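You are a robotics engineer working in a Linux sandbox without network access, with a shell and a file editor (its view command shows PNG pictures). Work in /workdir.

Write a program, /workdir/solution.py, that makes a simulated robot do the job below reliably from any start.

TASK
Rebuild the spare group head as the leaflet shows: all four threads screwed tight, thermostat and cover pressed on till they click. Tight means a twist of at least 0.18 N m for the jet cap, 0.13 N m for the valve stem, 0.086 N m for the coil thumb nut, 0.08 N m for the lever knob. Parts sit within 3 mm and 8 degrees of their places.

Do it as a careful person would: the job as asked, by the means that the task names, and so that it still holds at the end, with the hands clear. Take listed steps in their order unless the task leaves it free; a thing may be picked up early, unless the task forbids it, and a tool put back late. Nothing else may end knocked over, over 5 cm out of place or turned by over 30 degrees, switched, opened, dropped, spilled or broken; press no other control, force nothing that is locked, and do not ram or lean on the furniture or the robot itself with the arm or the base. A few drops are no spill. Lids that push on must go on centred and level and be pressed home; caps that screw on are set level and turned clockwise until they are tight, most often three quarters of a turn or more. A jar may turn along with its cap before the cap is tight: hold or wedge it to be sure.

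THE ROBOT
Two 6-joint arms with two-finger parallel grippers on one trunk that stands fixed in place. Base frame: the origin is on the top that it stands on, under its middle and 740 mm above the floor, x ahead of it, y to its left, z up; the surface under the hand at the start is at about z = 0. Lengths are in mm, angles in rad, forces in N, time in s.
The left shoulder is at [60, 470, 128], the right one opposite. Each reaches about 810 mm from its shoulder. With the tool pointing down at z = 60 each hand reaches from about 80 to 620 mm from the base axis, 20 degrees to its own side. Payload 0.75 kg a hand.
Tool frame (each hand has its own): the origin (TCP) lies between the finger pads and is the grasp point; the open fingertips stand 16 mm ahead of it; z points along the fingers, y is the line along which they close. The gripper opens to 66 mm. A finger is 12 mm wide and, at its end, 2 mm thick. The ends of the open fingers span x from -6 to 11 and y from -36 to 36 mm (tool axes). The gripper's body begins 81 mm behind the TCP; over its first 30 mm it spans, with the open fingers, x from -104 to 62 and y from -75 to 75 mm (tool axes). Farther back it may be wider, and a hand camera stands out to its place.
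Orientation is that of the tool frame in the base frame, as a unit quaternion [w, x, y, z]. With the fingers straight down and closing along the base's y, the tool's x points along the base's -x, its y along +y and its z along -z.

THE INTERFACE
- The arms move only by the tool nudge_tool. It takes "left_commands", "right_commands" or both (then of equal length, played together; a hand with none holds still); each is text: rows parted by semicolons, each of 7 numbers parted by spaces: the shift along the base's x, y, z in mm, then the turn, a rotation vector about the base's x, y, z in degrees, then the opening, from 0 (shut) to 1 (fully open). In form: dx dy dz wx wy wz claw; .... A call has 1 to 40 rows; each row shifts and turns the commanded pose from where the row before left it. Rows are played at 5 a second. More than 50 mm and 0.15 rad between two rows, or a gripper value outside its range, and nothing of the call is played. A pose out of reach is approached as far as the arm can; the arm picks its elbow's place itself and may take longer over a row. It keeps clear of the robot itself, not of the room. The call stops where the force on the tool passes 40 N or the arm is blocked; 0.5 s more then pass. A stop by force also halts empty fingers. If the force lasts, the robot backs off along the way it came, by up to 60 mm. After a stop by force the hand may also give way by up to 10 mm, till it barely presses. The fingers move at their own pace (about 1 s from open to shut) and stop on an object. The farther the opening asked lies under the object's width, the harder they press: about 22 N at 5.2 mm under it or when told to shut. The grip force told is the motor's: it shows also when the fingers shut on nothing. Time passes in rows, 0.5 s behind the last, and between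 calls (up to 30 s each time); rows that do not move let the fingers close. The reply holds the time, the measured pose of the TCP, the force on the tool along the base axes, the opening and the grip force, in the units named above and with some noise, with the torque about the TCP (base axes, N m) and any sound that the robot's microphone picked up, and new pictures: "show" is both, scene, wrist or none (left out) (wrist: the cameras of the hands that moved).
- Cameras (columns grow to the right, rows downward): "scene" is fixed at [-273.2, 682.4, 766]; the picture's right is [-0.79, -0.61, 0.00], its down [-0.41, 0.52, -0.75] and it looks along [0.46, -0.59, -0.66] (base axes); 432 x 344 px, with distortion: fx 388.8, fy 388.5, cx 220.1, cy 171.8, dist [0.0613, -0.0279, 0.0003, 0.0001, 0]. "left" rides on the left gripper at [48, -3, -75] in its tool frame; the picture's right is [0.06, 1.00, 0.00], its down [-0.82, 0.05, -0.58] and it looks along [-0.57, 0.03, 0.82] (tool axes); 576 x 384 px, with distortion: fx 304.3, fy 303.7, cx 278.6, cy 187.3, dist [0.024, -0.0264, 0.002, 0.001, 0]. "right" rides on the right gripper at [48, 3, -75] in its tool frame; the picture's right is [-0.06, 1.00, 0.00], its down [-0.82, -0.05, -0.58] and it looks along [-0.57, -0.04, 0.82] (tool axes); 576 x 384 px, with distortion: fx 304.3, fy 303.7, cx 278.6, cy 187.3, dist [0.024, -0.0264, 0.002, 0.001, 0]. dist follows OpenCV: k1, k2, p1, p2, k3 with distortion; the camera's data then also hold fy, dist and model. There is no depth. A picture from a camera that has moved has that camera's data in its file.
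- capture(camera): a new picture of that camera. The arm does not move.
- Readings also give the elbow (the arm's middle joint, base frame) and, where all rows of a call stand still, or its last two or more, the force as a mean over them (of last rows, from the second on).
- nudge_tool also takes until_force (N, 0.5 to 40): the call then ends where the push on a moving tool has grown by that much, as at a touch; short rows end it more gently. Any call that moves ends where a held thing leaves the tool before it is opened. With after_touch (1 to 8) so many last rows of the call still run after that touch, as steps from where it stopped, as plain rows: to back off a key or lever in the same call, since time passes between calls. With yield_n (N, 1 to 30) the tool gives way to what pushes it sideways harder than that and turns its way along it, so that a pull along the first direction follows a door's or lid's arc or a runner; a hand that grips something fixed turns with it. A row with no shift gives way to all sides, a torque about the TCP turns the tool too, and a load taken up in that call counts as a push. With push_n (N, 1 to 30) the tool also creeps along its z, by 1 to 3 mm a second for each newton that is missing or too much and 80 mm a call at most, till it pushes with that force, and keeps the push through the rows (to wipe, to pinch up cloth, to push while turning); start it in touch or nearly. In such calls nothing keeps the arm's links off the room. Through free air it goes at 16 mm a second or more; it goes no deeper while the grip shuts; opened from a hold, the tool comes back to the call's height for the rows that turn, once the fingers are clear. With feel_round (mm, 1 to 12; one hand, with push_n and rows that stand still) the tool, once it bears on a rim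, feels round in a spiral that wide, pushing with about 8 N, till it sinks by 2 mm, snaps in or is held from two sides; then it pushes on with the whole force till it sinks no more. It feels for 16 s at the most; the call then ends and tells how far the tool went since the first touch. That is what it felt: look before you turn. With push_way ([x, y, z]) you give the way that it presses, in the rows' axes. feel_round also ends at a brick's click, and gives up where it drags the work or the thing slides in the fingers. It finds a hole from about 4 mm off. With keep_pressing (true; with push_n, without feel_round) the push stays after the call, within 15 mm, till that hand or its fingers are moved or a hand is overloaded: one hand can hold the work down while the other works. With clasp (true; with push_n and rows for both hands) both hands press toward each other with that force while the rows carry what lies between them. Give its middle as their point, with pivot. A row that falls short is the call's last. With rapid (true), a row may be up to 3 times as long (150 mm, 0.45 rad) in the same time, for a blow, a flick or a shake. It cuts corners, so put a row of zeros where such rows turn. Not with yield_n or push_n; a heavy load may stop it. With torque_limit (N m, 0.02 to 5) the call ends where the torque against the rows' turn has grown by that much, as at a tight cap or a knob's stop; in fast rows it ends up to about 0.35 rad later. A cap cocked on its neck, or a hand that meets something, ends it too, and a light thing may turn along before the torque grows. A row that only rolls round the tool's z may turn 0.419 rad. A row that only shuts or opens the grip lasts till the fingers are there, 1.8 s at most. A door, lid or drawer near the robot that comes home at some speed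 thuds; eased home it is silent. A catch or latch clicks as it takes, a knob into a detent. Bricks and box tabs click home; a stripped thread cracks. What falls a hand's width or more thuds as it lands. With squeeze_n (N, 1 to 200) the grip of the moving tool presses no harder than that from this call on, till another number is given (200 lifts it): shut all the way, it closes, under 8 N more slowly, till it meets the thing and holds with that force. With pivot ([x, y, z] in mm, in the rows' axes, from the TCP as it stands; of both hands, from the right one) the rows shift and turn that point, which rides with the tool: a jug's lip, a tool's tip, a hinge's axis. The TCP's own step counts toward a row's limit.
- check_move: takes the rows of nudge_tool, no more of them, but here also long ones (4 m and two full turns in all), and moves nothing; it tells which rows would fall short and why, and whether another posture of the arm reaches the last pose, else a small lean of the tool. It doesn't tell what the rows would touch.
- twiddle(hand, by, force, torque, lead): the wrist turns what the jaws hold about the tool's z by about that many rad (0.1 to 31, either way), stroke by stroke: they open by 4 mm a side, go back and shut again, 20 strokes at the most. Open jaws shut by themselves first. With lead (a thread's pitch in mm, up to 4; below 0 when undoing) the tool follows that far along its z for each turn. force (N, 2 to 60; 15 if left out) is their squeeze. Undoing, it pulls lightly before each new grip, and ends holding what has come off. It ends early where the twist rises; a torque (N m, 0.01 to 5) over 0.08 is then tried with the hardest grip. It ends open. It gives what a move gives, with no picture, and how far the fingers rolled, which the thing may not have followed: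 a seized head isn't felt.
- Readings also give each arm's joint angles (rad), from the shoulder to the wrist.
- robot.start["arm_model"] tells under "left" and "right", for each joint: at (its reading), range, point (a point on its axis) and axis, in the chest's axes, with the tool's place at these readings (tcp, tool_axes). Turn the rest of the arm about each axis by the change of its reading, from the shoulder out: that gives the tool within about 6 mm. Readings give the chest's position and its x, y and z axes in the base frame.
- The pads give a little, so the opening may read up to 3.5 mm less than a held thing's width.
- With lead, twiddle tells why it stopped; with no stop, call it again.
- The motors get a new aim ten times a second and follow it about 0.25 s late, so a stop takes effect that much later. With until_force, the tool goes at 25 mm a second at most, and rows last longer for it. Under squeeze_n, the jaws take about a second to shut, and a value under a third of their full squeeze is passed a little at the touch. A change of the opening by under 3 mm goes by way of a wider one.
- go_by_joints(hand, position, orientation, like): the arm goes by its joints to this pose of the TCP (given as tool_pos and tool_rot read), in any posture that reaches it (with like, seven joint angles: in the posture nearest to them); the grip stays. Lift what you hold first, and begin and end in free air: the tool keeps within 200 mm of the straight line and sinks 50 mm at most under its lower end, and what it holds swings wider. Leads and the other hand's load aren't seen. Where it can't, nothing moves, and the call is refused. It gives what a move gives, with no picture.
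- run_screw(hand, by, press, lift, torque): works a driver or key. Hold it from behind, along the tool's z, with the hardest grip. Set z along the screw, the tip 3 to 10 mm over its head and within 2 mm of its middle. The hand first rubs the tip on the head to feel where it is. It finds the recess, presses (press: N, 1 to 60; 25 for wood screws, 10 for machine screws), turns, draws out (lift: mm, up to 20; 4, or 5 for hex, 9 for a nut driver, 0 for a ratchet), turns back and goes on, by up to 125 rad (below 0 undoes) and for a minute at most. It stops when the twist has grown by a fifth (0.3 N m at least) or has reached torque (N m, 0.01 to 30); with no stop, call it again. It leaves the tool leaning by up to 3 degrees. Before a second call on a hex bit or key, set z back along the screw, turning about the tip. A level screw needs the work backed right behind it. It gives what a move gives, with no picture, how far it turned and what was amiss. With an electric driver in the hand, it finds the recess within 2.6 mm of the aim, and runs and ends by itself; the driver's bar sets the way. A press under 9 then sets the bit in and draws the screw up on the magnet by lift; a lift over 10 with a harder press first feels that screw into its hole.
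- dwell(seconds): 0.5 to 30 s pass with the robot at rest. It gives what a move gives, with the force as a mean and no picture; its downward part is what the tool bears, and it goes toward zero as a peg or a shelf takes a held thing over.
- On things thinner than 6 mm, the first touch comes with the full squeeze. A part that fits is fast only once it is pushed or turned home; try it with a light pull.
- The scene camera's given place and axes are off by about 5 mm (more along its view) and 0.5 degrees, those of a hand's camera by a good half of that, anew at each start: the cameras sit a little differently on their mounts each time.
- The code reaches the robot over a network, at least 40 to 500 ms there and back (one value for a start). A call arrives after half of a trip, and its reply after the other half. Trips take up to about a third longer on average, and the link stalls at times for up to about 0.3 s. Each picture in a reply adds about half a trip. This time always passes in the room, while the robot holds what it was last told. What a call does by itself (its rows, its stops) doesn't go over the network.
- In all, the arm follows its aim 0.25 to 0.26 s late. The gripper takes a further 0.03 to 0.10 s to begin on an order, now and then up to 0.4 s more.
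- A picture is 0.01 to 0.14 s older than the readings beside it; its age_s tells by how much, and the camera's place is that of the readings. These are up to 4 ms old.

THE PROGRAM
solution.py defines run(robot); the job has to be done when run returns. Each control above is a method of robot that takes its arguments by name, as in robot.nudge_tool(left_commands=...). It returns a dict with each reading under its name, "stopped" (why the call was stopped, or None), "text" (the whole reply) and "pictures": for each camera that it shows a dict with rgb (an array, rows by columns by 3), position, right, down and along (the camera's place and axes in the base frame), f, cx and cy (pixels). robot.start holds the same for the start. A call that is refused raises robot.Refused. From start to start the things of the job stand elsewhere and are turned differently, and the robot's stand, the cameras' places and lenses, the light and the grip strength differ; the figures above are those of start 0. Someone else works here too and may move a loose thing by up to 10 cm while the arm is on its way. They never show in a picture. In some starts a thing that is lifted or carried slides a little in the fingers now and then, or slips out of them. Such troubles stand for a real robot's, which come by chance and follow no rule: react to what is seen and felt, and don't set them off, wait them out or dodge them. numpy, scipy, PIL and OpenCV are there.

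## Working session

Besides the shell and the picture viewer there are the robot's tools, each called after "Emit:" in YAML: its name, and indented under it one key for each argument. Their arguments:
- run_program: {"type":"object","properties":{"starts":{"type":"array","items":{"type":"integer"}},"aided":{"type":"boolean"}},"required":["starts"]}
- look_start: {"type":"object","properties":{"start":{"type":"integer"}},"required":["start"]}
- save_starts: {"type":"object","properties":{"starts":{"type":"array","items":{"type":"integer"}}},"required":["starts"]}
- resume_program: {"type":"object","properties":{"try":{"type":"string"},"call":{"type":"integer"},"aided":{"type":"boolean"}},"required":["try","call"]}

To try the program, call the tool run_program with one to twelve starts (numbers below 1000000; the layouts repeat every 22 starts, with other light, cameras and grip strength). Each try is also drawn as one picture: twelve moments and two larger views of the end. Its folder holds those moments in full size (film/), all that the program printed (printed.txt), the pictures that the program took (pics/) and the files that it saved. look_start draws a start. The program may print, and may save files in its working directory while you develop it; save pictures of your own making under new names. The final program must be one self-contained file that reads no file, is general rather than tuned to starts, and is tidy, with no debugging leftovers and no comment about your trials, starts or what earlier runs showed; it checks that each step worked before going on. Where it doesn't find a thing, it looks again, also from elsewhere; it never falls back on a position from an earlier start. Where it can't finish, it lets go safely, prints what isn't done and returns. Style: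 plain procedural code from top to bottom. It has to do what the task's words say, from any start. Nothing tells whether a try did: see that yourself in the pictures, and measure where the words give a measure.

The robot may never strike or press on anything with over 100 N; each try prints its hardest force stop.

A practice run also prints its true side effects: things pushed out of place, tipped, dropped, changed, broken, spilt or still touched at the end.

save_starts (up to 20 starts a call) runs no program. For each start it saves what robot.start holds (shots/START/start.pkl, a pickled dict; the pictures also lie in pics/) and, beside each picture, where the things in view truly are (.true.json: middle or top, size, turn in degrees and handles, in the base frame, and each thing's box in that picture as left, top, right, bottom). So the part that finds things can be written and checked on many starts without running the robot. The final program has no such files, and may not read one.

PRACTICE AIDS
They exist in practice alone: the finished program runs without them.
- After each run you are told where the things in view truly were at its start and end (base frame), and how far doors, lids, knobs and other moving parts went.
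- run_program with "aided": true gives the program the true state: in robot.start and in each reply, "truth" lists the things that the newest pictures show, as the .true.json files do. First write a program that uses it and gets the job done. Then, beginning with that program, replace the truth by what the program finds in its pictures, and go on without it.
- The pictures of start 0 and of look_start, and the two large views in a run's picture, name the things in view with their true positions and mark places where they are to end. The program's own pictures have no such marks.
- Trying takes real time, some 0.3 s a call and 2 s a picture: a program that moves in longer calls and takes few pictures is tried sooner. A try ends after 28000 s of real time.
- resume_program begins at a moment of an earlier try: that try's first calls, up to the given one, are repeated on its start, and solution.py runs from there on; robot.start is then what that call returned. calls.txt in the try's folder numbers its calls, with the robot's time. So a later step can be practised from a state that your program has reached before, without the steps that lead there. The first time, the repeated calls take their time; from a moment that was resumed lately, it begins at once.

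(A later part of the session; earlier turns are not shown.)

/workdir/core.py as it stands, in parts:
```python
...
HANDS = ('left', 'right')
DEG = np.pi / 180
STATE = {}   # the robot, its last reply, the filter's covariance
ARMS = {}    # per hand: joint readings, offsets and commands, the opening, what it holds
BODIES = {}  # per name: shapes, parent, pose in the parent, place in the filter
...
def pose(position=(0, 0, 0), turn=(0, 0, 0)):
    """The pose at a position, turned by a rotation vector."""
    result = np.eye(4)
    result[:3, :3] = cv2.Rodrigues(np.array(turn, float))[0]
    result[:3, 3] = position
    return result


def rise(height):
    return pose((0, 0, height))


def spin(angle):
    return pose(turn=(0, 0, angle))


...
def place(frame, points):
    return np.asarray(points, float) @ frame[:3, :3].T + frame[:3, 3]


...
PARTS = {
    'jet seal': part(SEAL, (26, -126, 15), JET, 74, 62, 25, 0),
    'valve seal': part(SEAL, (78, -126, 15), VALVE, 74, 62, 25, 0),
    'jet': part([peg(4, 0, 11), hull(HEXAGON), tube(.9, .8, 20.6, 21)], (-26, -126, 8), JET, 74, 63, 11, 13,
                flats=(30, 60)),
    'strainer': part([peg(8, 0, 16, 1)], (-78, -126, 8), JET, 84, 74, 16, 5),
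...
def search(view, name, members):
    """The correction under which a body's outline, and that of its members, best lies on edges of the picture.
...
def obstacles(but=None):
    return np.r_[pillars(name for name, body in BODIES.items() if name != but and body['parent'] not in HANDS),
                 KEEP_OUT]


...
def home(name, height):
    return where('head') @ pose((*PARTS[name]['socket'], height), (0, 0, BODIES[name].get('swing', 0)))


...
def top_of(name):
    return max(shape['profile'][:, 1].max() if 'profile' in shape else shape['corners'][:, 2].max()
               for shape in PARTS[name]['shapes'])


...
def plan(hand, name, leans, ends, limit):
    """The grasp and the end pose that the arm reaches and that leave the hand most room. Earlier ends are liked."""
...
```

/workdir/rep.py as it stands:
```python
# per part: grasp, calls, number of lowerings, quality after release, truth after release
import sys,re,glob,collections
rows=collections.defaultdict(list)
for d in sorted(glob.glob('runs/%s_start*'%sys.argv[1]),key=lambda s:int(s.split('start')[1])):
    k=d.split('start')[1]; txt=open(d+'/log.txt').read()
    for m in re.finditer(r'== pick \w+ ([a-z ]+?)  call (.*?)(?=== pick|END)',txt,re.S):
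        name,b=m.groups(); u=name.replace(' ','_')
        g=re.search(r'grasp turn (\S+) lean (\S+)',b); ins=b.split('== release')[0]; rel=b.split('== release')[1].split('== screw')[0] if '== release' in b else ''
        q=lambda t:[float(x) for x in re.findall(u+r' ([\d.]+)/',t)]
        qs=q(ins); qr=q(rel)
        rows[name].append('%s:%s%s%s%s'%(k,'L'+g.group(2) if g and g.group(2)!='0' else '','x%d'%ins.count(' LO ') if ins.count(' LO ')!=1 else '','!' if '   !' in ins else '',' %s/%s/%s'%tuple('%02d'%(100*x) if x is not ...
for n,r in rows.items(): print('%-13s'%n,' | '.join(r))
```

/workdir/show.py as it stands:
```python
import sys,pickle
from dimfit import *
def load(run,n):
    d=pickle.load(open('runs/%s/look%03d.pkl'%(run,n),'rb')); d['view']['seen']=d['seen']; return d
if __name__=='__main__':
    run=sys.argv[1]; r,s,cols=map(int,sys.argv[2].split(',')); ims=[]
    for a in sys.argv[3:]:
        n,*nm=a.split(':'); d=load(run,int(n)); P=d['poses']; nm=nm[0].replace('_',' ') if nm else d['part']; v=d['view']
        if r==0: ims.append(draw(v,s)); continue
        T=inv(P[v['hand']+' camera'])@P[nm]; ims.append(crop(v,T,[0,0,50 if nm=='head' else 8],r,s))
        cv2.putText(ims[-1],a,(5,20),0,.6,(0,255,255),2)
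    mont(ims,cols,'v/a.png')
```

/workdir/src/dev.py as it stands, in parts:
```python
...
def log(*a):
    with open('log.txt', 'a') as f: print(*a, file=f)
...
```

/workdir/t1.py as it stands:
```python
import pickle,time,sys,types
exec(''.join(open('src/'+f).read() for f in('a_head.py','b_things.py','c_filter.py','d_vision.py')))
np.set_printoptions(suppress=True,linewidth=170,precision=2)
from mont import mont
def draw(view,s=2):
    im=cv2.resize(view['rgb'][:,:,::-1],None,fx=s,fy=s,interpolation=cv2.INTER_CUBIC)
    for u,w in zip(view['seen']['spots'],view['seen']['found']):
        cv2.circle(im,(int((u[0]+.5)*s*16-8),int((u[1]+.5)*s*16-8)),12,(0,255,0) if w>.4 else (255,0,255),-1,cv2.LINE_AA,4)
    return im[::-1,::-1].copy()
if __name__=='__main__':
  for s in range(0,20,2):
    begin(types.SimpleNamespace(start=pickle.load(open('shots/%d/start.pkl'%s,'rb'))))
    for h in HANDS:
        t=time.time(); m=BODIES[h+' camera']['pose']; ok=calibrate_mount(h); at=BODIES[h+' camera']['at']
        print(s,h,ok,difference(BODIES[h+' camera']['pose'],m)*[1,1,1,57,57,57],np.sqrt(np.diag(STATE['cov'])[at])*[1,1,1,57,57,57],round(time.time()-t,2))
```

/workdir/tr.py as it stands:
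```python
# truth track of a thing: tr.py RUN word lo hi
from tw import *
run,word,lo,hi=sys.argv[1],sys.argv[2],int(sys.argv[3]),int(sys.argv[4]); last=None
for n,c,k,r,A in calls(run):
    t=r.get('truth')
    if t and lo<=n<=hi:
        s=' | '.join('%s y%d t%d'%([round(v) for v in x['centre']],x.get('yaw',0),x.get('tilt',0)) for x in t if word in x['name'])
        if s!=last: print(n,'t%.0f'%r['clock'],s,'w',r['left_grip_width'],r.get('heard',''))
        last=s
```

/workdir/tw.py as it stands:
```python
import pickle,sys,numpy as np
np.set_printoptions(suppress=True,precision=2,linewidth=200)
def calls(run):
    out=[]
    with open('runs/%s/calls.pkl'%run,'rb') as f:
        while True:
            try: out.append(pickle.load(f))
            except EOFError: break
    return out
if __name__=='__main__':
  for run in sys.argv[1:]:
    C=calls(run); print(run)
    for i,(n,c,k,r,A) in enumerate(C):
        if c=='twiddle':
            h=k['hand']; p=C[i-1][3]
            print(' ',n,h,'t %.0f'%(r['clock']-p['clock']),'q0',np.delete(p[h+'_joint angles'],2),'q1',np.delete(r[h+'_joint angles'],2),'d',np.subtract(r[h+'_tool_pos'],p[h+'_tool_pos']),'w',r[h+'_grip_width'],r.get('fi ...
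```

Emit:
resume_program:
  try: "018_start8"
  call: 127
  aided: true

```text
start 8: the program ran to its end; ended at 283 s after 40 calls; force stops 0; side effects: none; picture: runs/020_start8/film.png
truly, at the start (base frame, mm): spare group head middle [169.0, -17.0, 50.0], turned -92.0 degrees; red seal middle [12.0, 239.0, 17.0], turned -90.0 degrees; red seal middle [12.0, 187.0, 17.0], turned -90.0 degrees; brass jet middle [12.0, 291.0, 19.0], turned -90.0 degrees; mesh strainer middle [12.0, 343.0, 16.0], turned -90.0 degrees; valve plunger middle [68.0, 291.0, 25.0], turned -90.0 degrees; valve spring middle [68.0, 239.0, 15.0], turned -90.0 degrees; heater cartridge middle [124.0, 343.0, 27.0], turned -90.0 degrees; heater cartridge middle [124.0, 291.0, 27.0], turned -90.0 degrees; temperature probe middle [124.0, 239.0, 28.0], turned -90.0 degrees; solenoid coil middle [190.0, 333.0, 24.0], turned -90.0 degrees; thick washer middle [190.0, 270.0, 17.0], turned -90.0 degrees; chrome jacket middle [223.0, -241.0, 48.0], turned -89.0 degrees; jet cap middle [68.0, 343.0, 23.0], turned -90.0 degrees; valve stem middle [68.0, 187.0, 38.0], turned -90.0 degrees; safety thermostat middle [124.0, 187.0, 18.0], turned -90.0 degrees
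truly, at the end (base frame, mm): spare group head middle [169.0, -17.0, 50.0], turned -92.0 degrees; red seal middle [169.0, -28.0, 64.0], turned -92.0 degrees; red seal middle [171.0, 27.0, 64.0], turned -93.0 degrees; brass jet middle [169.0, -28.0, 74.0], turned -92.0 degrees; mesh strainer middle [12.0, 344.0, 16.0], turned -90.0 degrees; valve plunger middle [68.0, 292.0, 25.0], turned -90.0 degrees; valve spring middle [68.0, 240.0, 15.0], turned -90.0 degrees; heater cartridge middle [124.0, 344.0, 27.0], turned -90.0 degrees; heater cartridge middle [124.0, 292.0, 27.0], turned -90.0 degrees; temperature probe middle [124.0, 240.0, 28.0], turned -90.0 degrees; solenoid coil middle [190.0, 334.0, 24.0], turned -90.0 degrees; thick washer middle [190.0, 271.0, 17.0], turned -90.0 degrees; chrome jacket middle [223.0, -241.0, 48.0], turned -89.0 degrees; jet cap middle [68.0, 344.0, 23.0], turned -90.0 degrees; valve stem middle [68.0, 188.0, 38.0], turned -90.0 degrees; safety thermostat middle [124.0, 188.0, 18.0], turned -90.0 degrees
```

```bash
cd /workdir && head -30 runs/020_start8/log.txt; grep fall runs/020_start8/log.txt
```

```text
[157.08 -34.93 136.84] [156.1, -35.3, 129.9]
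left hand would fall short: row 1, 6, 7, 8, 9 (row 1: the arm would meet the robot's body; short by 17.0 mm and 0.035 rad; another posture of the arm reaches the last pose)
[[-154.  158.   -7.    6.   -2.  -27.    1.]
 [ -19.  208.  -62.    6.   -3.  -28.    1.]
 [   4.    5.  -54.   -0.   -0.    1.    1.]
 [  -4.   -5.   54.    0.    0.   -1.    1.]
 [  -4. -151.   57.   -1.    0.   -2.    1.]
 [  61. -137.   22.   -1.   -1.   -1.    1.]
 [ 112.  -88.  -11.   -0.   -1.   -1.    1.]
 [   2.    6.  -55.   -0.    0.    1.    1.]
 [  -2.   -6.   55.    0.   -0.   -1.    1.]]
left hand would fall short: row 1, 2, 3, 4, 5, 6 (row 1: the arm would meet the robot's body; short by 53.0 mm and 0.14 rad; another posture of the arm reaches the last pose)
[[-166.  161.  -15.    9.   -4.  -35.    1.]
 [ -10.  209.  -56.    8.   -5.  -36.    1.]
 [   3.    6.  -54.   -0.   -0.    1.    1.]
 [  -3.   -6.   54.    0.    0.   -1.    1.]
 [  12. -223.   64.   -2.    0.   -3.    1.]
 [ 157. -155.    4.   -1.   -3.   -1.    1.]
 [   2.    6.  -55.   -0.    0.    1.    1.]
 [  -2.   -6.   55.    0.   -0.   -1.    1.]]
left hand would fall short: row 6, 7, 8, 9 (row 6: the arm would meet the robot's body; short by 112.0 mm and 0.017 rad; another posture of the arm reaches the last pose)
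[[-148.  157.   -7.    7.   -0.  -20.    1.]
 [ -24.  208.  -61.    6.   -2.  -20.    1.]
 [   4.    5.  -55.   -0.   -0.    1.    1.]
 [  -4.   -5.   55.    0.    0.   -1.    1.]
 [   0. -155.   59.   -1.    0.   -2.    1.]
 [  61. -136.   21.   -1.   -1.   -1.    1.]
 [ 107.  -84.  -13.   -0.   -1.   -1.    1.]
 [   2.    6.  -55.   -0.    0.    1.    1.]
 [  -2.   -6.   55.    0.   -0.   -1.    1.]]
left hand would fall short: row 1, 6, 7, 8, 9 (row 1: the arm would meet the robot's body; short by 17.0 mm and 0.035 rad; another posture of the arm reaches the last pose)
left hand would fall short: row 1, 2, 3, 4, 5, 6 (row 1: the arm would meet the robot's body; short by 53.0 mm and 0.14 rad; another posture of the arm reaches the last pose)
left hand would fall short: row 6, 7, 8, 9 (row 6: the arm would meet the robot's body; short by 112.0 mm and 0.017 rad; another posture of the arm reaches the last pose)
left hand would fall short: row 5, 6, 7, 8 (row 5: the arm would meet the robot's body; short by 15.0 mm and 0.035 rad; another posture of the arm reaches the last pose)
```

```bash
cd /workdir && sed -n 1,40p dimfit.py | cut -c1-220; python3 show.py 018_start6 70,5,2 41 44 && cp v/a.png v/b.png; python3 show.py 018_start0 70,5,2 30 31
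```

```text
from t1 import *
from scipy.spatial import cKDTree
def pts(v,T,shapes,others=(),occl=True):
    eye=inv(T)[:3,3]; R=np.vstack([outline(s,eye,2*max(90,norm(eye))/304) for s in shapes])
    if occl:
        for s in shapes: R=R[~hides(s,eye,R[:,:3])]
        for To,ss in others:
            M=inv(To)@T
            for s in ss: R=R[~hides(s,inv(To)[:3,3],place(M,R[:,:3]))]
        R=R[in_picture(v,pixels(v,place(T,R[:,:3])),4)]
    U=pixels(v,place(T,R[:,:3])); t=pixels(v,place(T,R[:,:3]+.01*R[:,3:6]))-U; t/=norm(t,axis=1)[:,None]+1e-12
    return R,U,np.c_[-t[:,1],t[:,0]]
def dimfit(items,fn,par,psig,sigs=(4,3,3,2,2,1.5,1.5,1,1,1),dsig=2.):
    """items: (view,T body in cam,others)"""
    par=dict(par); p0=dict(par); K=list(par); n=len(items); x=np.zeros((n,6))
    for sig in sigs:
        H=np.diag(np.r_[np.tile(1/psig**2,n),[1/dsig**2]*len(K)]); b=-H@np.r_[x.ravel(),[par[k]-p0[k] for k in K]]; q=[]
        for i,(v,T0,others) in enumerate(items):
            T=T0@pose(x[i,:3],x[i,3:]); R,U,N=pts(v,T,fn(par),others)
            if len(U)<3: continue
            d,st=edges_across(v,U,N,int(2.5*sig+1)); be=st*np.exp(-.5*(d/sig)**2); s=be.sum(1); w=R[:,6]*s/(s+.25)/(.5*sig)**2/4; d=(be*d).sum(1)/(s+1e-9)
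            J=[((pixels(v,place(T@pose(e[:3],e[3:]),R[:,:3]))-U)*N).sum(1)/1e-5 for e in np.eye(6)*1e-5]
            for k in K:
                R2,U2,_=pts(v,T,fn({**par,k:par[k]+.002}),occl=False); dd,j=cKDTree(R2[:,:3]).query(R[:,:3]); J.append(((U2[j]-U)*N).sum(1)/.002*(dd<.02))
            J=np.array(J).T; idx=np.r_[6*i:6*i+6,6*n:len(H)]; H[np.ix_(idx,idx)]+=J.T@(J*w[:,None]); b[idx]+=J.T@(w*d)
            v['seen']=dict(spots=U,found=be.max(1)); q.append((R[:,6]@be.max(1))/R[:,6].sum())
        dx=np.linalg.solve(H,b); x+=dx[:6*n].reshape(-1,6)
        for k,e in zip(K,dx[6*n:]): par[k]+=e
    print({k:round(float(v),2) for k,v in par.items()},np.sqrt(np.diag(inv(H))[6*n:]),np.array(q))
    return par,x
def crop(v,T,c,r,s,g=.7):
    u=pixels(v,place(T,c)); im=draw(v,s)[::-1,::-1]; im=cv2.copyMakeBorder(im,*[r*s]*4,cv2.BORDER_CONSTANT); x,y=(u*s).astype(int).clip(0,[576*s,384*s])
    return (255*(im[y:y+2*r*s,x:x+2*r*s][::-1,::-1]/255.)**g).astype(np.uint8)
if __name__=='__main__':
    V=pickle.load(open('v/V.pkl','rb'))
    it=lambda n,ids:[(dict(V[i][0]),V[i][1][n],[(V[i][1][V[i][0]['hand']],V[i][0]['fingers'])]) for i in ids]
    A=it('cover',(11,14,15))
    p,x=dimfit(A,lambda p:[lathe([(0,0),(p['R0'],0),(p['R0'],p['h0']),(p['R'],p['h0']),(p['R'],p['h']-p['b']),(p['R']-p['b'],p['h']),(p['r'],p['h']),(p['r'],p['H']-p['c']),(p['r']-p['c'],p['H']),(0,p['H'])])],dict(R0=60,
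    B=it('jacket',(9,10,13))
    p,x=dimfit(B,lambda p:[lathe([(p['i'],0),(p['R'],0),(p['R'],p['h']),(p['i'],p['h']),(p['i'],0)])],dict(R=58,i=55.8,h=80),spread(2,1,.3,.1)); print(x*[1,1,1,57,57,57])
```

View /workdir/v/b.png

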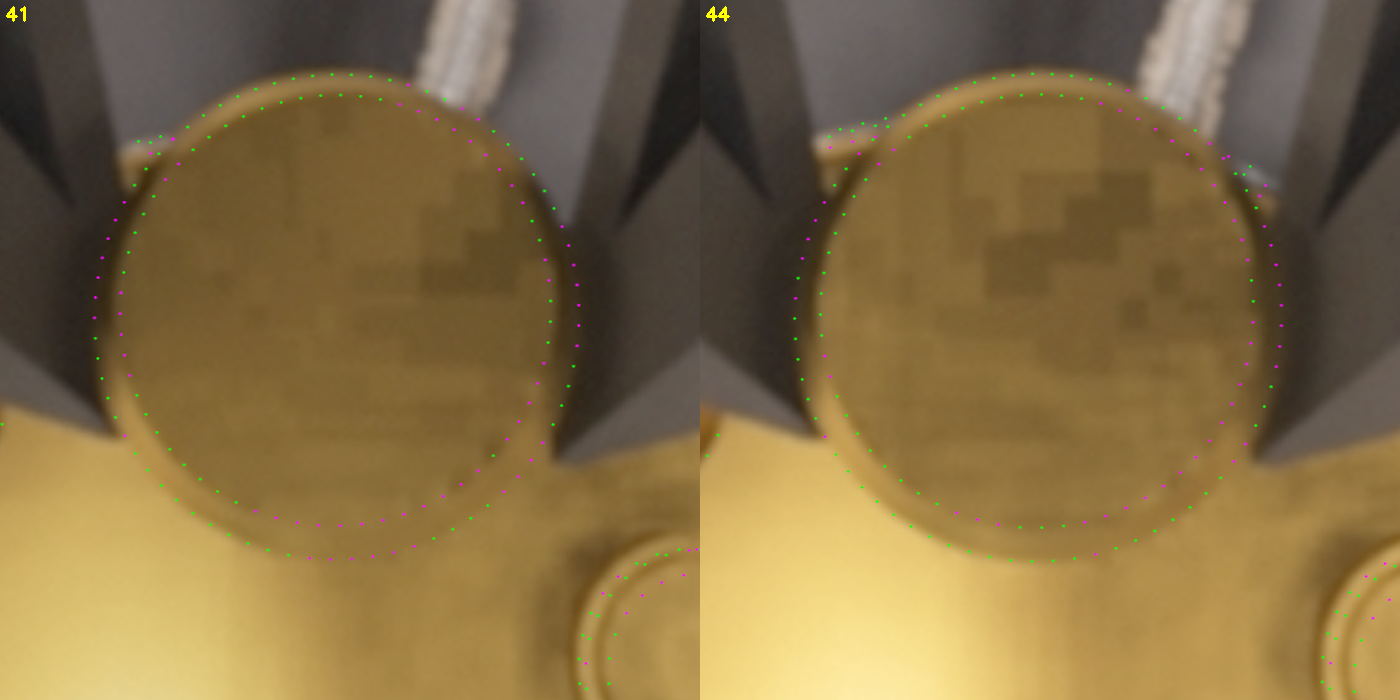

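View /workdir/v/a.png

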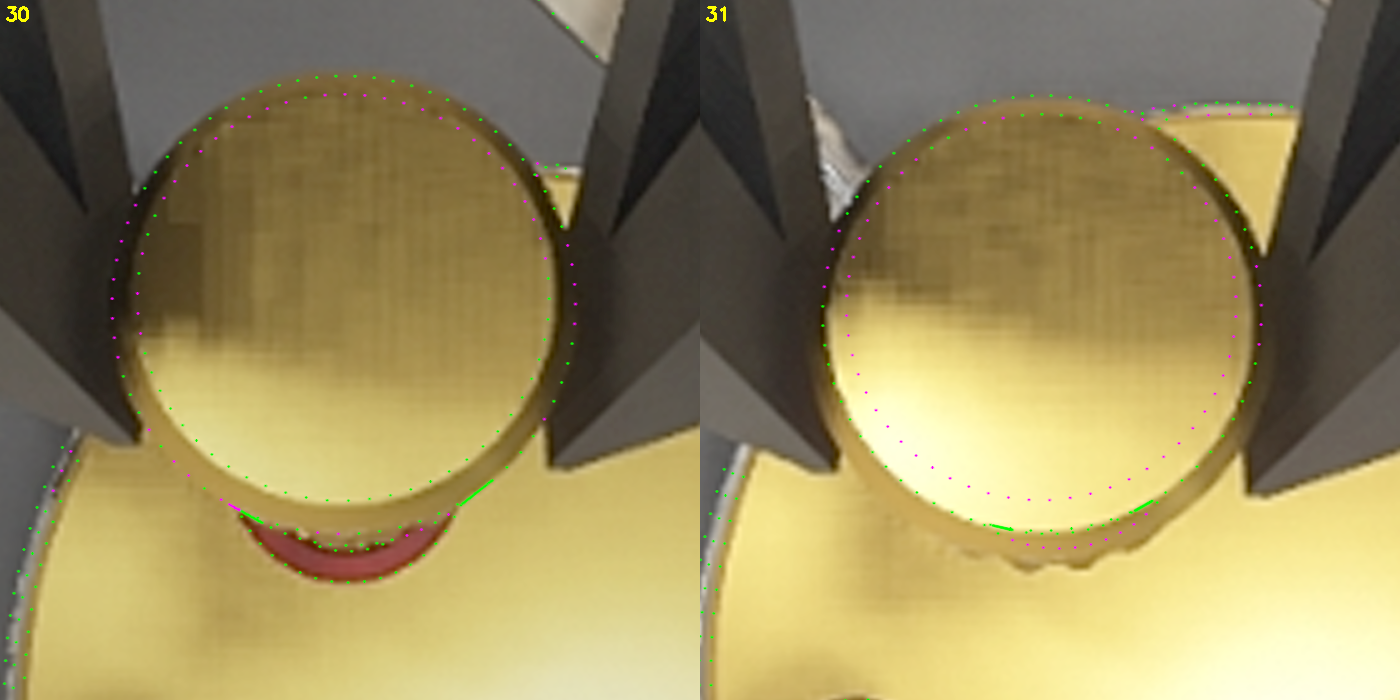

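```bash
cd /workdir && grep -A3 -E "== release left (jet|strainer|jet cap)  " runs/018_start6/log.txt >/dev/null; awk '/== release/{f=1;n=$4" "$5} f&&/truth/{print n, $0; f=0}' runs/018_start6/log.txt | sed -E 's/ +/ /g' | cut -c1-150 | head -8;  sed -n '/== insert left strainer/,/== bring jet cap/p' runs/018_start6/log.txt | grep -E "truth|LO |PR |LU |loose" | sed -E 's/ +/ /g' | cut -c1-130; awk '/== insert left jet cap/{c++} c==2' runs/018_start6/log.txt | grep -E "truth|LO |PR |LU |loose|==" | sed -E 's/ +/ /g' | cut -c1-130 | head -12; grep "grasp" runs/018_start6/log.txt | sed -n 4,6p; python3 rep.py 018 | cut -c1-260 | sed -E 's# [0-9-]{2}/[0-9-]{2}/[0-9-]{2}##g'
```

```text
jet seal truth red seal [30.04 -0.23 64. ] tilt 0 yaw -94.0 [62.0, 66.0] est [28.78 0.14 63.94] {}
valve seal truth red seal [-25.1 -0.08 64. ] tilt 0 yaw -94.0 [62.0, 66.0] est [-26.55 -0.38 63.9 ] {}
jet call truth brass jet [31.04 -0.16 74. ] tilt 0 yaw -93.0 [63.0, 84.0] est [29.51 0.12 73.79] {}
strainer call truth mesh strainer [30.76 3.83 87. ] tilt 31 yaw -75.0 [74.0, 99.0] est [28.73 0.15 82.29] {}
jet cap truth jet cap [30.04 -0.23 85. ] tilt 0 yaw -92.0 [70.0, 100.0] est [29.97 -0.52 84.47] {}
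plunger call truth valve plunger [-24.1 -0.01 79. ] tilt 0 yaw -94.0 [62.0, 95.0] est [-25.75 -0.15 79.14] {}
spring call truth valve spring [-24.1 -0.01 95. ] tilt 0 yaw -93.0 [88.0, 102.0] est [-26.09 -0.2 95.15] {}
valve stem truth valve stem [-25.1 -0.08 100. ] tilt 0 yaw -94.0 [70.0, 130.0] est [-26.09 -0.03 99.76] {}
 truth mesh strainer [ 30.25 -3.22 115. ] tilt 0 yaw -94.0 [107.0, 123.0] est [ 28.55 -2.51 114.21] {}
 loose 0.51 [-1.66 -4.67 -4.87 -9.89 3.72 -0.09]
 truth mesh strainer [ 28.12 -1.37 105. ] tilt 10 yaw -94.0 [95.0, 114.0] est [29.56 -1.99 98.6 ] {}
 loose 0.36 [ 1.4 3.99 0.67 -0.36 0.12 0.06]
 83 l LU t284 -> False at [-0.22 0.22 89. ] tilt [0.87 0.05] -+-00- w15.3 F[-0.7, 3.5, -1.6]
 84 l LO 9.996233243908975 t286 -> True at [ 0.43 1.57 80.19] tilt [1.56 0.19] 0+-0+0 w15.3 F[-0.8, 1.0, 0.8]
 truth mesh strainer [30.76 3.83 87. ] tilt 31 yaw -75.0 [74.0, 99.0] est [28.73 0.15 82.29] {}
 loose 0.43 [ 0.06 0.29 3.26 0.52 0.8 -0.02]
== insert left jet cap call 169 t 507
 truth jet cap [ 32.32 -4.08 126. ] tilt 1 yaw -93.0 [110.0, 141.0] est [ 30.85 -3.59 126.72] {}
 loose 0.54 [ 0.05 -0.23 0.65 -0.71 -0.19 0.02]
 truth jet cap [ 32.18 -2.09 113. ] tilt 0 yaw -93.0 [98.0, 128.0] est [ 30.65 -1.63 114.3 ] {}
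 loose 0.53 [ 0.05 -0.15 0.36 -0.43 -0.15 0.02]
 172 l LU t517 -> True at [ 0.5 0.28 94.95] tilt [ 0.02 -0.27] -++00- w26.2 F[0.5, 0.4, -0.3]
 173 l LO 9.948331200878116 t519 -> True at [-0.93 2.87 91.61] tilt [ 0.46 -0.24] ++000- w26.2 F[1.8, -1.3, 10.3]
 174 l PR 4 t521 -> True at [-1.28 3.04 91.34] tilt [ 0.53 -0.24] 0++0-- w26.2 F[2.4, -0.5, 8.6]
 truth jet cap [ 29.83 2.76 105. ] tilt 2 yaw -92.0 [89.0, 121.0] est [ 28.29 3.1 106.29] {}
 loose 0.52 [ 0.08 -0.02 0.47 0.08 -0.34 0.08]
 truth jet cap [ 34.03 0.05 110. ] tilt 2 yaw -93.0 [94.0, 125.0] est [ 32.38 0.01 111.36] {}
 loose 0.54 [-0.01 0.08 0.35 0.2 -0.07 0.02]
  grasp turn -15 lean 12 checks 7 swing -0
  grasp turn 15 lean 18 checks 1 swing 0
  grasp turn 15 lean 18 checks 8 swing 0
jet seal      0:x2 | 1: | 2: | 3: | 4: | 5:x2 | 6: | 7: | 8:x4 | 9: | 10: | 11:
valve seal    0: | 1:x2 | 2: | 3: | 4: | 5: | 6: | 7: | 8: | 9: | 10:x2 | 11:
jet           0:L12 | 1:L12 | 2:L12 | 3:L12 | 4: | 4:L12x0 | 5:L12 | 6:L12 | 7: | 7:L12 | 8: | 8:x0 | 9:L12 | 10:L12 | 11:L12
strainer      0:L18 | 1:L18x2 | 2: | 2:L12 | 3: | 3:L18 | 4:x2! | 4:L18 | 5: | 5:L18 | 6:L18 | 7:L18x2 | 9:L18 | 10:L18 | 11:L12 52/47
jet cap       0: | 1: | 2: | 3: | 4: | 5: | 6:L18x5 | 6:x3 | 7: | 9: | 10: | 11:
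plunger       0: | 1: | 2: | 3: | 4: | 5: | 6: | 7: | 9: | 10: | 11:
spring        0: | 1:x2 | 2: | 3: | 3:x2 | 4:x2 | 4: | 5:x2 | 5:x2 | 6: | 7: | 9: | 10:x2 | 10: | 11:
valve stem    0:L12 | 1:L12 | 2:L12 | 3:L12 | 4:L12 | 5:L12 | 6:L12 | 7:L12 | 9:L12 | 10:L12 | 11:L12
first heater  0:L12 | 1:L12 | 2:L12 | 3:L12 | 4:L12 | 5:L12 | 6:L12 | 7:L12 | 9:L12 | 10:L12 | 11:
second heater 0: | 1: | 2: | 3: | 4: | 5: | 6: | 7: | 9: | 10: | 11:
thermostat    0:! | 1:! | 2:! | 2:! | 3:x2! | 4:! | 5:x4! | 6:! | 7:x2! | 9:! | 10:! | 11:x2! | 11:!
probe         0: | 1: | 2: | 3: | 4: | 5:L12 | 6: | 7: | 9:x2 | 10: | 11:x2
coil          0: | 1: | 2: | 3: | 4: | 5:x2 | 6: | 7: | 9: | 10: | 11:
washer        0:x2 | 1:x3 | 2: | 3:x3 | 4:x2 | 5: | 6: | 7: | 9: | 10:x3 | 11:
thumb nut     0: | 1: | 2:x0 | 2: | 3: | 4: | 5: | 6: | 7: | 9: | 10: | 11:
jacket        0:L12 | 1:L12 | 2:L12 | 3:L12 | 4:L12 | 5:L12 | 6: | 7:L12 | 9:L12 | 10:L12 | 11:L12
lever knob    0: | 1: | 2: | 3:L12 | 4:L12x0 | 4:L18x0 | 4:L18x5 | 4:L12x5 | 4: | 5: | 6:L12x10! | 7:L12 | 9: | 10: | 11:L12
cover         0:! | 1:! | 2:! | 3:! | 5:! | 6:! | 7:! | 9:! | 11:!
```

```bash
cd /workdir && cat > retry.py <<'E'
import sys,re,glob
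for d in sorted(glob.glob('runs/%s_start*'%sys.argv[1]),key=lambda s:int(s.split('start')[1])):
    k=d.split('start')[1]; txt=open(d+'/log.txt').read()
    for m in re.finditer(r'== insert \w+ ([a-z ]+?)  call (.*?)(?===|END)',txt,re.S):
        name,b=m.groups()
        if b.count(' LO ')<2 or name in sys.argv[2:]: continue
        out=[]
        for l in b.split('\n'):
            x=re.search(r' (LU|LO|PR) .*-> (\w+) at \[(.*?)\] tilt \[(.*?)\]',l)
            if x: out.append(('| ' if x.group(1)=='LU' else '')+x.group(1)[1]+' %.1f %.1f %.1f'%tuple(map(float,x.group(3).split())))
        print(k,name,*out)
E
python3 retry.py 018 'lever knob' 'jet cap'
```

```text
0 jet seal | U 1.7 -0.0 82.4 O 1.7 2.0 73.2 R 1.7 2.1 72.9 | U 1.0 0.4 82.7 O 0.7 0.4 72.3 R -0.2 0.1 69.5
0 washer | U 0.1 0.1 130.3 O -1.1 0.8 124.7 R -1.1 0.6 124.5 | U 0.1 -0.2 133.5 O -0.0 0.9 123.1
1 valve seal | U 0.4 -0.2 80.0 O -1.3 -0.5 72.5 R -1.1 -0.5 72.4 | U 1.0 0.1 83.1 O 0.8 -0.1 72.6 R -0.2 -0.7 69.7
1 strainer | U 0.7 0.1 88.3 O 1.5 0.3 83.2 R 0.7 0.2 82.2 | U 0.7 0.1 90.6 O -0.7 -1.0 78.2
1 spring | U 0.2 0.1 103.1 O -0.4 -0.6 94.1 R 0.0 -1.1 93.9 | U 0.8 0.1 103.9 O 1.7 -1.1 92.3
1 washer | U 0.1 -1.1 131.1 O 0.7 -1.2 125.2 R 0.4 -0.6 124.1 | U 0.0 0.3 134.9 O 0.7 -0.1 124.4 R 0.5 -0.0 124.1 | U -0.3 0.0 129.4 O -0.9 -0.7 121.3
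3 spring | U 0.1 -0.1 99.5 O -0.6 -0.4 93.3 R -0.1 -0.2 93.1 | U 0.7 -0.5 104.2 O -0.9 -0.1 92.9
3 thermostat | U 0.7 0.2 71.8 O -0.7 0.4 66.4 R -0.5 0.2 66.3 | U 1.6 0.2 77.9 O 0.7 0.8 64.0
3 washer | U -0.4 -0.2 131.9 O -0.2 1.8 125.5 R -0.0 1.3 124.2 | U -0.0 0.3 131.9 O -0.2 0.6 124.5 R -0.2 0.4 124.1 | U 0.1 0.2 132.5 O 0.2 -0.7 124.3 R -0.8 -0.7 122.8
4 strainer | U 0.3 -0.1 88.8 O 1.3 -0.6 86.7 R 4.4 -0.4 84.9 | U -0.0 -0.3 86.5 O -0.7 0.3 80.3
4 spring | U -1.1 1.1 97.5 O -0.4 1.3 93.8 R 0.5 0.1 93.5 | U 0.3 -0.1 95.2 O -0.5 -1.0 88.8
4 washer | U -0.0 -0.0 129.6 O 1.2 -0.2 124.4 R 1.1 -0.0 124.4 | U 0.1 0.2 134.0 O -0.2 0.8 125.0 R -0.5 -0.0 121.5
5 jet seal | U 0.5 0.6 81.9 O 1.4 1.9 72.9 R 1.3 1.8 72.7 | U 0.2 0.2 74.6 O -0.6 0.4 67.4
5 spring | U -1.1 1.1 98.9 O -2.0 0.8 94.0 R -1.9 1.7 94.0 | U 0.8 0.3 103.5 O -0.1 1.9 91.3
5 spring | U 0.8 0.0 103.2 O 0.2 -0.8 94.0 R -1.4 -1.2 94.1 | U 0.9 0.1 104.9 O 1.2 -0.5 90.8
5 thermostat | U 0.2 0.2 71.8 O -0.2 -0.4 66.7 R 0.2 -0.1 66.4 | U 0.7 0.5 74.7 O -0.1 0.5 66.3 R 0.7 0.6 65.6 | U 1.1 0.3 75.7 O 2.0 -0.3 66.6 R 1.9 -0.0 66.2 | U 1.1 0.6 75.2 O 0.1 1.4 66.2 R 0.8 0.8 64.7
5 coil | U 0.5 -0.1 116.9 O 1.1 -0.0 108.5 R 1.0 0.1 108.2 | U 0.6 -0.1 115.5 O 1.2 -0.2 108.5 R 0.5 -0.1 104.9
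7 strainer | U 0.7 -0.2 89.7 O 0.7 -0.9 82.5 R 0.9 -0.8 82.4 | U -0.6 -0.1 93.5 O -1.5 0.8 79.0
7 thermostat | U 0.7 1.2 71.6 O -0.0 0.8 66.6 R 0.3 -1.1 65.5 | U 1.3 0.0 75.8 O -0.0 -0.9 65.4 R 0.4 -1.4 64.1 R 1.5 -1.0 61.5 R 1.4 -1.3 61.4 R 1.2 -1.1 61.4
8 jet seal | U -0.1 -0.9 77.2 O 1.4 -0.8 73.6 R 1.5 -0.9 72.9 | U 0.5 -0.0 81.2 O -1.4 -1.5 74.0 R -1.4 -1.5 73.8 | U 2.5 -0.2 85.6 O 2.2 -0.3 72.4 R 2.2 -0.2 72.2 | U -0.6 -0.7 76.2 O -0.5 -0.9 72.8 R -0.3 -0.3 70.0
9 probe | U 0.4 -0.5 90.0 O 1.0 -2.4 83.5 R 1.8 -2.4 83.3 | U 0.2 -0.1 91.6 O 0.5 -0.1 81.4
10 valve seal | U 0.7 0.3 82.5 O -1.4 -0.1 72.8 R -1.2 -0.1 72.7 | U 1.1 0.1 83.3 O 0.5 -1.0 72.4 R -0.8 0.1 69.3
10 spring | U -0.5 0.4 99.8 O -1.4 0.5 93.9 R -0.5 0.7 93.7 | U 0.3 0.2 103.4 O -0.5 -0.6 90.8
10 washer | U 0.3 -0.1 129.5 O 0.6 0.9 124.4 R 0.5 0.8 124.2 | U 0.3 -0.0 134.9 O 1.1 -0.1 125.0 R 0.9 -0.1 124.6 | U -0.1 -0.3 133.5 O -0.8 -0.2 121.0
11 thermostat | U 0.2 0.4 71.6 O -0.4 0.5 66.2 R -0.1 0.3 65.8 | U 1.0 0.3 76.7 O 0.8 0.6 63.3
11 probe | U 0.6 0.5 88.9 O -1.8 1.3 83.5 R -1.8 1.3 83.4 | U 1.8 0.0 94.1 O 0.2 0.1 77.5
```

```bash
cd /workdir && cat > slides.py <<'E'
# true movement of held parts in the tool frame between consecutive looks / pick
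import sys,glob,pickle,collections,numpy as np
from core import *
from tw import calls
for run in sys.argv[1:]:
  for d in sorted(glob.glob('runs/%s_start*'%run)):
    C={c[0]:c for c in calls(d[5:])}; out=[]
    for p in sorted(glob.glob(d+'/look*.pkl')):
        L=pickle.load(open(p,'rb')); n=L['part']
        if not n or L['parents'].get(n) not in HANDS or 'head' not in L['names'] or L['call'] not in C: continue
        T=C[L['call']][3].get('truth')
        if not T: continue
        T=T['things'] if isinstance(T,dict) else T
        H=[x for x in T if x['name']=='spare group head']
        if not H: continue
        P=L['poses']; Hf=pose((*H[0]['centre'][:2],0),(0,0,H[0]['yaw']*DEG))@pose((-19,0,0)); Hi=inv(P['head'])
        est=place(Hi@P[n],(0,0,top_of(n)/2)); c=min(T,key=lambda x:norm(place(inv(Hf),x['centre'])-est))
        if n.split()[-1] not in c['name'] : continue
        e=place(inv(Hf),c['centre'])-est; h=L['parents'][n]
        g=(inv(P[h])@P[n]@rise(PARTS[n]['grip']+3))[:3,3]+(inv(P[h])@P['head'])[:3,:3]@e
        if norm(e)>2.8 or abs(g[2]-13)>3 or c['tilt']>4: out.append('%s#%s e%s g%s t%d q%.2f'%(n,p[-7:-4],e.round(0),g.round(0),c['tilt'],L['q'][n][0]))
    if out: print(d[5:],' | '.join(out)[:700])
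E
OPENBLAS_NUM_THREADS=1 python3 slides.py 017 018 | sed -E 's/ +/ /g; s/\. / /g; s/\.\]/]/g; s/\[ /[/g'
```

```text
017_start0 first heater#054 e[2 0 -8] g[1 -1 20] t2 q0.33 | first heater#055 e[2 1 -7] g[2 0 20] t5 q0.37 | first heater#056 e[1 -0 -7] g[2 -1 19] t0 q0.33 | first heater#057 e[2 -0 -6] g[2 -1 19] t2 q0.28 | first heater#058 e[-1 -1 -6] g[4 -1 18] t2 q0.09
017_start10 plunger#042 e[-2 -1 2] g[2 -0 11] t8 q0.17 | first heater#059 e[-0 1 2] g[2 1 10] t4 q0.44
017_start11 first heater#063 e[0 -1 1] g[-0 -1 10] t1 q0.74
017_start2 washer#087 e[-0 0 9] g[3 0 4] t33 q0.19
017_start3 valve seal#019 e[1 1 3] g[2 1 10] t10 q0.33 | valve stem#047 e[-4 1 1] g[4 -1 11] t12 q0.22 | jacket#090 e[3 0 -1] g[4 -56 15] t1 q0.60 | jacket#092 e[2 1 -1] g[4 -57 14] t0 q0.49
017_start5 jet seal#012 e[-0 -0 1] g[1 -0 11] t6 q0.53 | jet seal#013 e[-0 0 1] g[1 0 11] t6 q0.50 | jet seal#014 e[0 -0 1] g[1 -0 11] t9 q0.48
017_start8 jet seal#014 e[-0 -0 2] g[2 -0 12] t8 q0.43 | spring#048 e[-0 1 2] g[3 0 10] t8 q0.55 | spring#049 e[-0 1 2] g[3 1 10] t8 q0.55 | spring#050 e[-0 1 3] g[3 0 10] t8 q0.48
018_start0 jet seal#015 e[1 0 1] g[1 -0 12] t5 q0.70 | jet cap#031 e[-1 1 4] g[0 1 12] t2 q0.72 | jacket#082 e[3 -0 -1] g[5 -57 14] t2 q0.64
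018_start1 washer#076 e[1 0 0] g[2 -0 12] t6 q0.59 | washer#078 e[1 -0 -0] g[2 -1 12] t6 q0.57
018_start10 strainer#027 e[2 2 6] g[2 0 13] t7 q0.57 | spring#046 e[1 0 -2] g[2 0 15] t16 q0.39 | spring#047 e[0 1 -1] g[3 0 15] t15 q0.39 | jacket#090 e[3 -1 0] g[4 -57 13] t2 q0.62 | jacket#091 e[3 -1 0] g[4 -57 13] t1 q0.57
018_start11 jet cap#028 e[2 -1 -2] g[1 -1 14] t5 q0.57 | spring#038 e[1 -1 1] g[0 -1 10] t3 q0.37 | thermostat#062 e[2 -0 -1] g[2 2 15] t5 q0.38 | thermostat#063 e[1 1 -1] g[2 1 15] t8 q0.44 | jacket#086 e[3 -0 0] g[4 -56 14] t1 q0.59
018_start2 strainer#028 e[0 -0 -1] g[2 -0 12] t10 q0.43 | strainer#029 e[1 0 -0] g[2 1 11] t8 q0.45 | thermostat#061 e[1 3 4] g[3 1 13] t2 q0.54
018_start3 valve seal#016 e[1 0 1] g[1 -1 11] t5 q0.54 | valve seal#017 e[1 -1 1] g[1 -1 11] t6 q0.50 | spring#046 e[3 0 -5] g[-1 -0 18] t6 q0.42 | spring#047 e[4 1 -5] g[-1 0 18] t6 q0.43 | spring#048 e[3 1 -5] g[-1 -0 17] t4 q0.45 | spring#049 e[3 1 -5] g[-1 -0 18] t3 q0.44 | washer#094 e[2 1 0] g[-0 -0 13] t5 q0.52 | washer#096 e[1 0 0] g[1 -0 13] t5 q0.62
018_start4 valve seal#016 e[1 -1 1] g[2 -1 12] t5 q0.60 | valve seal#017 e[1 -0 2] g[1 -1 11] t5 q0.57 | strainer#043 e[1 0 -1] g[1 -0 13] t5 q0.48 | spring#057 e[-1 -0 2] g[2 -0 10] t3 q0.45 | spring#059 e[-1 1 2] g[2 0 10] t5 q0.46 | spring#060 e[-0 0 3] g[1 0 10] t5 q0.45 | spring#063 e[1 1 -2] g[-0 0 15] t7 q0.46 | spring#064 e[2 1 -2] g[-0 -0 14] t7 q0.48
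018_start5 strainer#030 e[0 0 -0] g[2 0 12] t5 q0.40 | strainer#031 e[-0 0 -0] g[2 0 12] t5 q0.39 | spring#050 e[-1 0 -0] g[2 1 13] t14 q0.45
018_start6 valve seal#016 e[1 -0 2] g[1 -1 11] t6 q0.60 | valve seal#017 e[1 -1 2] g[1 -1 11] t6 q0.58 | strainer#037 e[-1 1 6] g[1 0 12] t10 q0.47 | jet cap#068 e[1 0 -1] g[-0 -0 11] t5 q0.45
018_start7 jet#024 e[-0 -1 3] g[2 -1 12] t6 q0.46 | jet#025 e[-0 -1 3] g[1 -1 12] t4 q0.46 | jet cap#035 e[-0 1 4] g[1 1 12] t4 q0.71 | thermostat#063 e[0 0 -0] g[1 0 13] t7 q0.57 | thermostat#064 e[0 1 1] g[2 0 12] t7 q0.55 | thermostat#065 e[0 1 -0] g[1 0 13] t7 q0.56 | jacket#086 e[3 -0 -1] g[5 -57 15] t1 q0.58
018_start9 spring#038 e[-0 -1 1] g[3 -1 12] t5 q0.47 | jacket#080 e[4 -1 -2] g[5 -58 16] t2 q0.53
```

```bash
cd /workdir && python3 tr.py 018_start2 thumb 330 362 2>/dev/null | awk '{print}' | cut -c1-110 | uniq -f2 | head -8; grep -E "^==" runs/018_start2/log.txt | grep -E "washer|nut" | head -8; python3 retry.py 018 | grep knob | cut -c1-420; cat > t6.py <<'E'
import pickle,cProfile,pstats,numpy as np
from core import *
import core
ck=pickle.load(open('runs/018_start8/ck0109.pkl','rb')); ARMS.update(ck[2]); BODIES.update(ck[3]); STATE['cov']=ck[0]
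core.reachable=lambda *a:True
cProfile.run("plan('left','strainer',(0,12,18,24,-12,-22),[home('strainer',74)@spin(s*DEG) for s in range(0,360,30)],np.inf)",'/tmp/p')
pstats.Stats('/tmp/p').sort_stats('cumtime').print_stats(8); print(len(obstacles()))
E
OPENBLAS_NUM_THREADS=1 python3 t6.py | tail -13 | cut -c1-130
```

```text
330 t686  w 59.4 
== bring washer  call 345  t 718
== pick left washer  call 345  t 718
== insert left washer  call 350  t 736
== release left washer  call 357  t 749
== bring thumb nut  call 360  t 753
== pick left thumb nut  call 360  t 753
== let_go thumb nut  call 361  t 765
== find thumb nut  call 364  t 769
4 lever knob | U 0.2 1.2 111.2 O -0.0 0.1 97.8 R -0.0 0.0 98.0 | U 0.5 0.1 107.0 O 0.9 0.8 99.3 R -0.2 0.2 97.9 | U 0.5 0.1 106.4 O 0.3 0.4 98.3 R 0.1 0.4 98.2 | U -0.0 -0.0 102.3 O -0.1 0.2 97.9 R -0.3 0.1 97.8 | U 0.1 0.3 105.8 O 0.1 0.5 98.1 R 0.0 0.3 98.0
4 lever knob | U 1.4 -1.1 111.8 O 1.5 -0.6 99.2 R 0.2 0.1 97.8 | U 1.1 -0.4 110.6 O 1.7 -0.8 100.3 R 0.4 0.4 98.0 | U -0.1 0.6 108.1 O 0.1 -0.2 98.1 R 0.1 -0.3 97.9 | U 0.0 0.2 97.9 O -0.1 0.1 98.0 R -0.1 -0.1 98.0 | U 1.0 0.5 111.3 O 2.9 -0.7 101.5 R 2.6 -0.8 101.4
6 lever knob | U 0.5 -0.3 110.4 O 0.1 0.3 97.7 R 0.1 0.3 97.5 | U 0.8 1.0 101.2 O 0.9 0.7 101.0 R 0.9 0.7 101.0 | U 0.6 -1.3 109.3 O -1.9 0.5 109.2 R -2.1 0.6 109.3

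   ncalls  tottime  percall  cumtime  percall filename:lineno(function)
        1    0.000    0.000    5.693    5.693 {built-in method builtins.exec}
        1    0.000    0.000    5.693    5.693 <string>:1(<module>)
        1    0.001    0.001    5.691    5.691 /workdir/core.py:1164(plan)
      624    0.027    0.000    5.643    0.009 /workdir/core.py:1173(burden)
      624    2.216    0.004    5.146    0.008 /workdir/core.py:897(crowding)
       40    0.002    0.000    4.343    0.109 {built-in method builtins.min}
      520    0.008    0.000    4.341    0.008 /workdir/core.py:1182(<genexpr>)


225
```

```bash
cd /workdir && cat tr.py; python3 tr.py 018_start4 knob 582 640 | grep -E "\[" | cut -c1-120 | head -14; sed -n '/== insert left lever knob  call 582/,$p' runs/018_start4/log.txt | grep -E " st | LOOK|PR" | head -14 | sed -E 's/ +/ /g' | cut -c1-140; for k in 0 1 2 3 5 7 9 11; do sed -n '/== insert left lever knob/,/== release/p' runs/018_start$k/log.txt | grep -E "LO |PR | st .*z94" | sed -E 's/ +/ /g; s/.*(LO|PR).* at (\[[^]]*\]).*/\1 \2/; s/.* st .*err ([^r]*)rot.*F(.*)/st \1 \2/' | tr '\n' ' '; echo; done
```

```text
# truth track of a thing: tr.py RUN word lo hi
from tw import *
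run,word,lo,hi=sys.argv[1],sys.argv[2],int(sys.argv[3]),int(sys.argv[4]); last=None
for n,c,k,r,A in calls(run):
    t=r.get('truth')
    if t and lo<=n<=hi:
        s=' | '.join('%s y%d t%d'%([round(v) for v in x['centre']],x.get('yaw',0),x.get('tilt',0)) for x in t if word in x['name'])
        if s!=last: print(n,'t%.0f'%r['clock'],s,'w',r['left_grip_width'],r.get('heard',''))
        last=s
 LOOK 135 call 583 head 0.69/158 thermostat 0.45/14 lever_knob 0.72/81 [-4.73 -0.06 35.03] [17.65 0.04]
 584 l st t1325 z105.8 err 3.08 2.91 -0.79 rot 0.0 -0.2 -0.1 lead 0-0--+ w23.5 F[1.1, -6.5, 1.2]
 LOOK 136 call 584 head 0.69/158 lever_knob 0.69/81 [-4.68 -0.12 34.86] [17.71 0.15]
 592 l PR 4 t1336 -> True at [-0.01 0.02 97.96] tilt [0.62 0.25] 0+++++ w23.5 F[2.2, -3.9, 10.8]
 LOOK 137 call 593 head 0.73/150 thermostat 0.48/4 lever_knob 0.68/81 [-4.63 -0.16 34.85] [17.64 0.21]
 594 l st t1339 z131.0 err -0.55 -0.09 -12.12 rot 1.2 0.5 0.4 lead +0-+0- w23.5 F[0.2, 5.8, -1.5]
 595 l st t1340 z105.8 err -2.75 0.08 -0.88 rot 0.1 -0.1 -0.4 lead 0-+-0+ w23.5 F[0.8, -7.3, 1.7]
 LOOK 138 call 595 head 0.71/160 lever_knob 0.73/80 [-4.53 -0.17 34.87] [17.44 0.23]
 598 l PR 4 t1346 -> True at [-0.17 0.22 97.91] tilt [0.83 0.07] 0+++++ w23.8 F[1.2, -2.2, 10.7]
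 LOOK 139 call 599 head 0.73/156 lever_knob 0.61/81 [-4.53 -0.19 34.85] [17.38 0.27]
 600 l st t1349 z131.1 err -0.44 -0.33 -12.75 rot 1.2 1.1 0.3 lead +00-0+ w23.8 F[-0.7, 5.7, -2.2]
 601 l st t1350 z105.8 err 0.11 0.38 -1.52 rot 0.2 0.1 0.1 lead +-+--+ w23.8 F[0.8, -6.6, 2.1]
 LOOK 140 call 601 head 0.73/161 thermostat 0.47/5 lever_knob 0.62/81 [-4.48 -0.22 34.86] [17.24 0.32]
 604 l PR 4 t1356 -> True at [ 0.05 0.39 98.22] tilt [ 0.62 -0.12] +++++0 w23.8 F[3.0, -8.6, 15.3]
LO [-0.47 0.28 96.54] st 0.24 0.32 2.07  [0.9, 3.2, 14.4] 
LO [-0.78 0.44 96.48] st 0.29 0.78 2.05  [-1.2, 6.3, 16.4] 
LO [-0.59 0.06 96.59] st 0.02 0.23 2.12  [-1.8, 7.0, 5.9] 
LO [-0.53 -0.14 96.21] st 0.03 0.27 1.64  [-1.2, 1.3, 2.0] 
LO [ 0.07 0.14 96.13] st 0.10 -0.04 1.65  [-2.8, 9.1, 1.6] 
LO [-0.48 -0.06 96.25] st -0.09 0.63 1.75  [-3.0, 7.9, 6.4] 
LO [-0.3 -0.16 96.56] st -0.34 0.18 2.05  [0.4, -0.5, 8.3] 
LO [-0.69 0.07 96.72] st 0.13 0.65 2.24  [-2.3, 6.1, 10.3] 
```

```bash
cd /workdir && awk '/== bring lever knob/{c++} c>=5' runs/018_start4/log.txt | grep -E "grasp|LO |PR |LOOK|z94|##" | sed -E 's/ +/ /g' | cut -c1-140 | head -12; python3 show.py 018_start4 0,2,1 137; python3 - <<'E'
import cv2
a=cv2.imread('/workdir/v/a.png'); print(a.shape)
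E
```

```text
 grasp turn 15 lean 12 checks 7 swing 0
 LOOK 182 call 714 lever_knob 0.74/110
 LOOK 183 call 719 head 0.72/116 lever_knob 0.64/133 [ 6.91 0.07 36.24] [-11.43 -0.15]
 LOOK 184 call 720 head 0.75/108 lever_knob 0.64/133 [ 6.89 0.05 36.2 ] [-11.29 -0.11]
 728 l LO 18.535010887076794 t1651 -> True at [ 1.9 -0.58 98.8 ] tilt [-0.46 -0.24] ++00-- w23.6 F[-0.3, 5.8, 3.5]
 729 l PR 4 t1652 -> True at [ 0.6 -0.11 96.96] tilt [ 0.02 -0.18] ++++00 w23.6 F[0.0, 1.3, 5.2]
 730 l st t1653 z94.3 err -0.01 -0.60 2.52 rot 0.1 -0.2 0.2 lead ++++0+ w23.6 F[0.0, 0.8, 4.0]
 LOOK 185 call 734 head 0.77/74 lever_knob 0.84/109
## Trouble: the left arm does not reach that far call 734 t1659
## Trouble: the left arm does not reach that far call 735 t1661
## Trouble: the left arm does not reach that far call 735 t1661
(768, 1152, 3)
```

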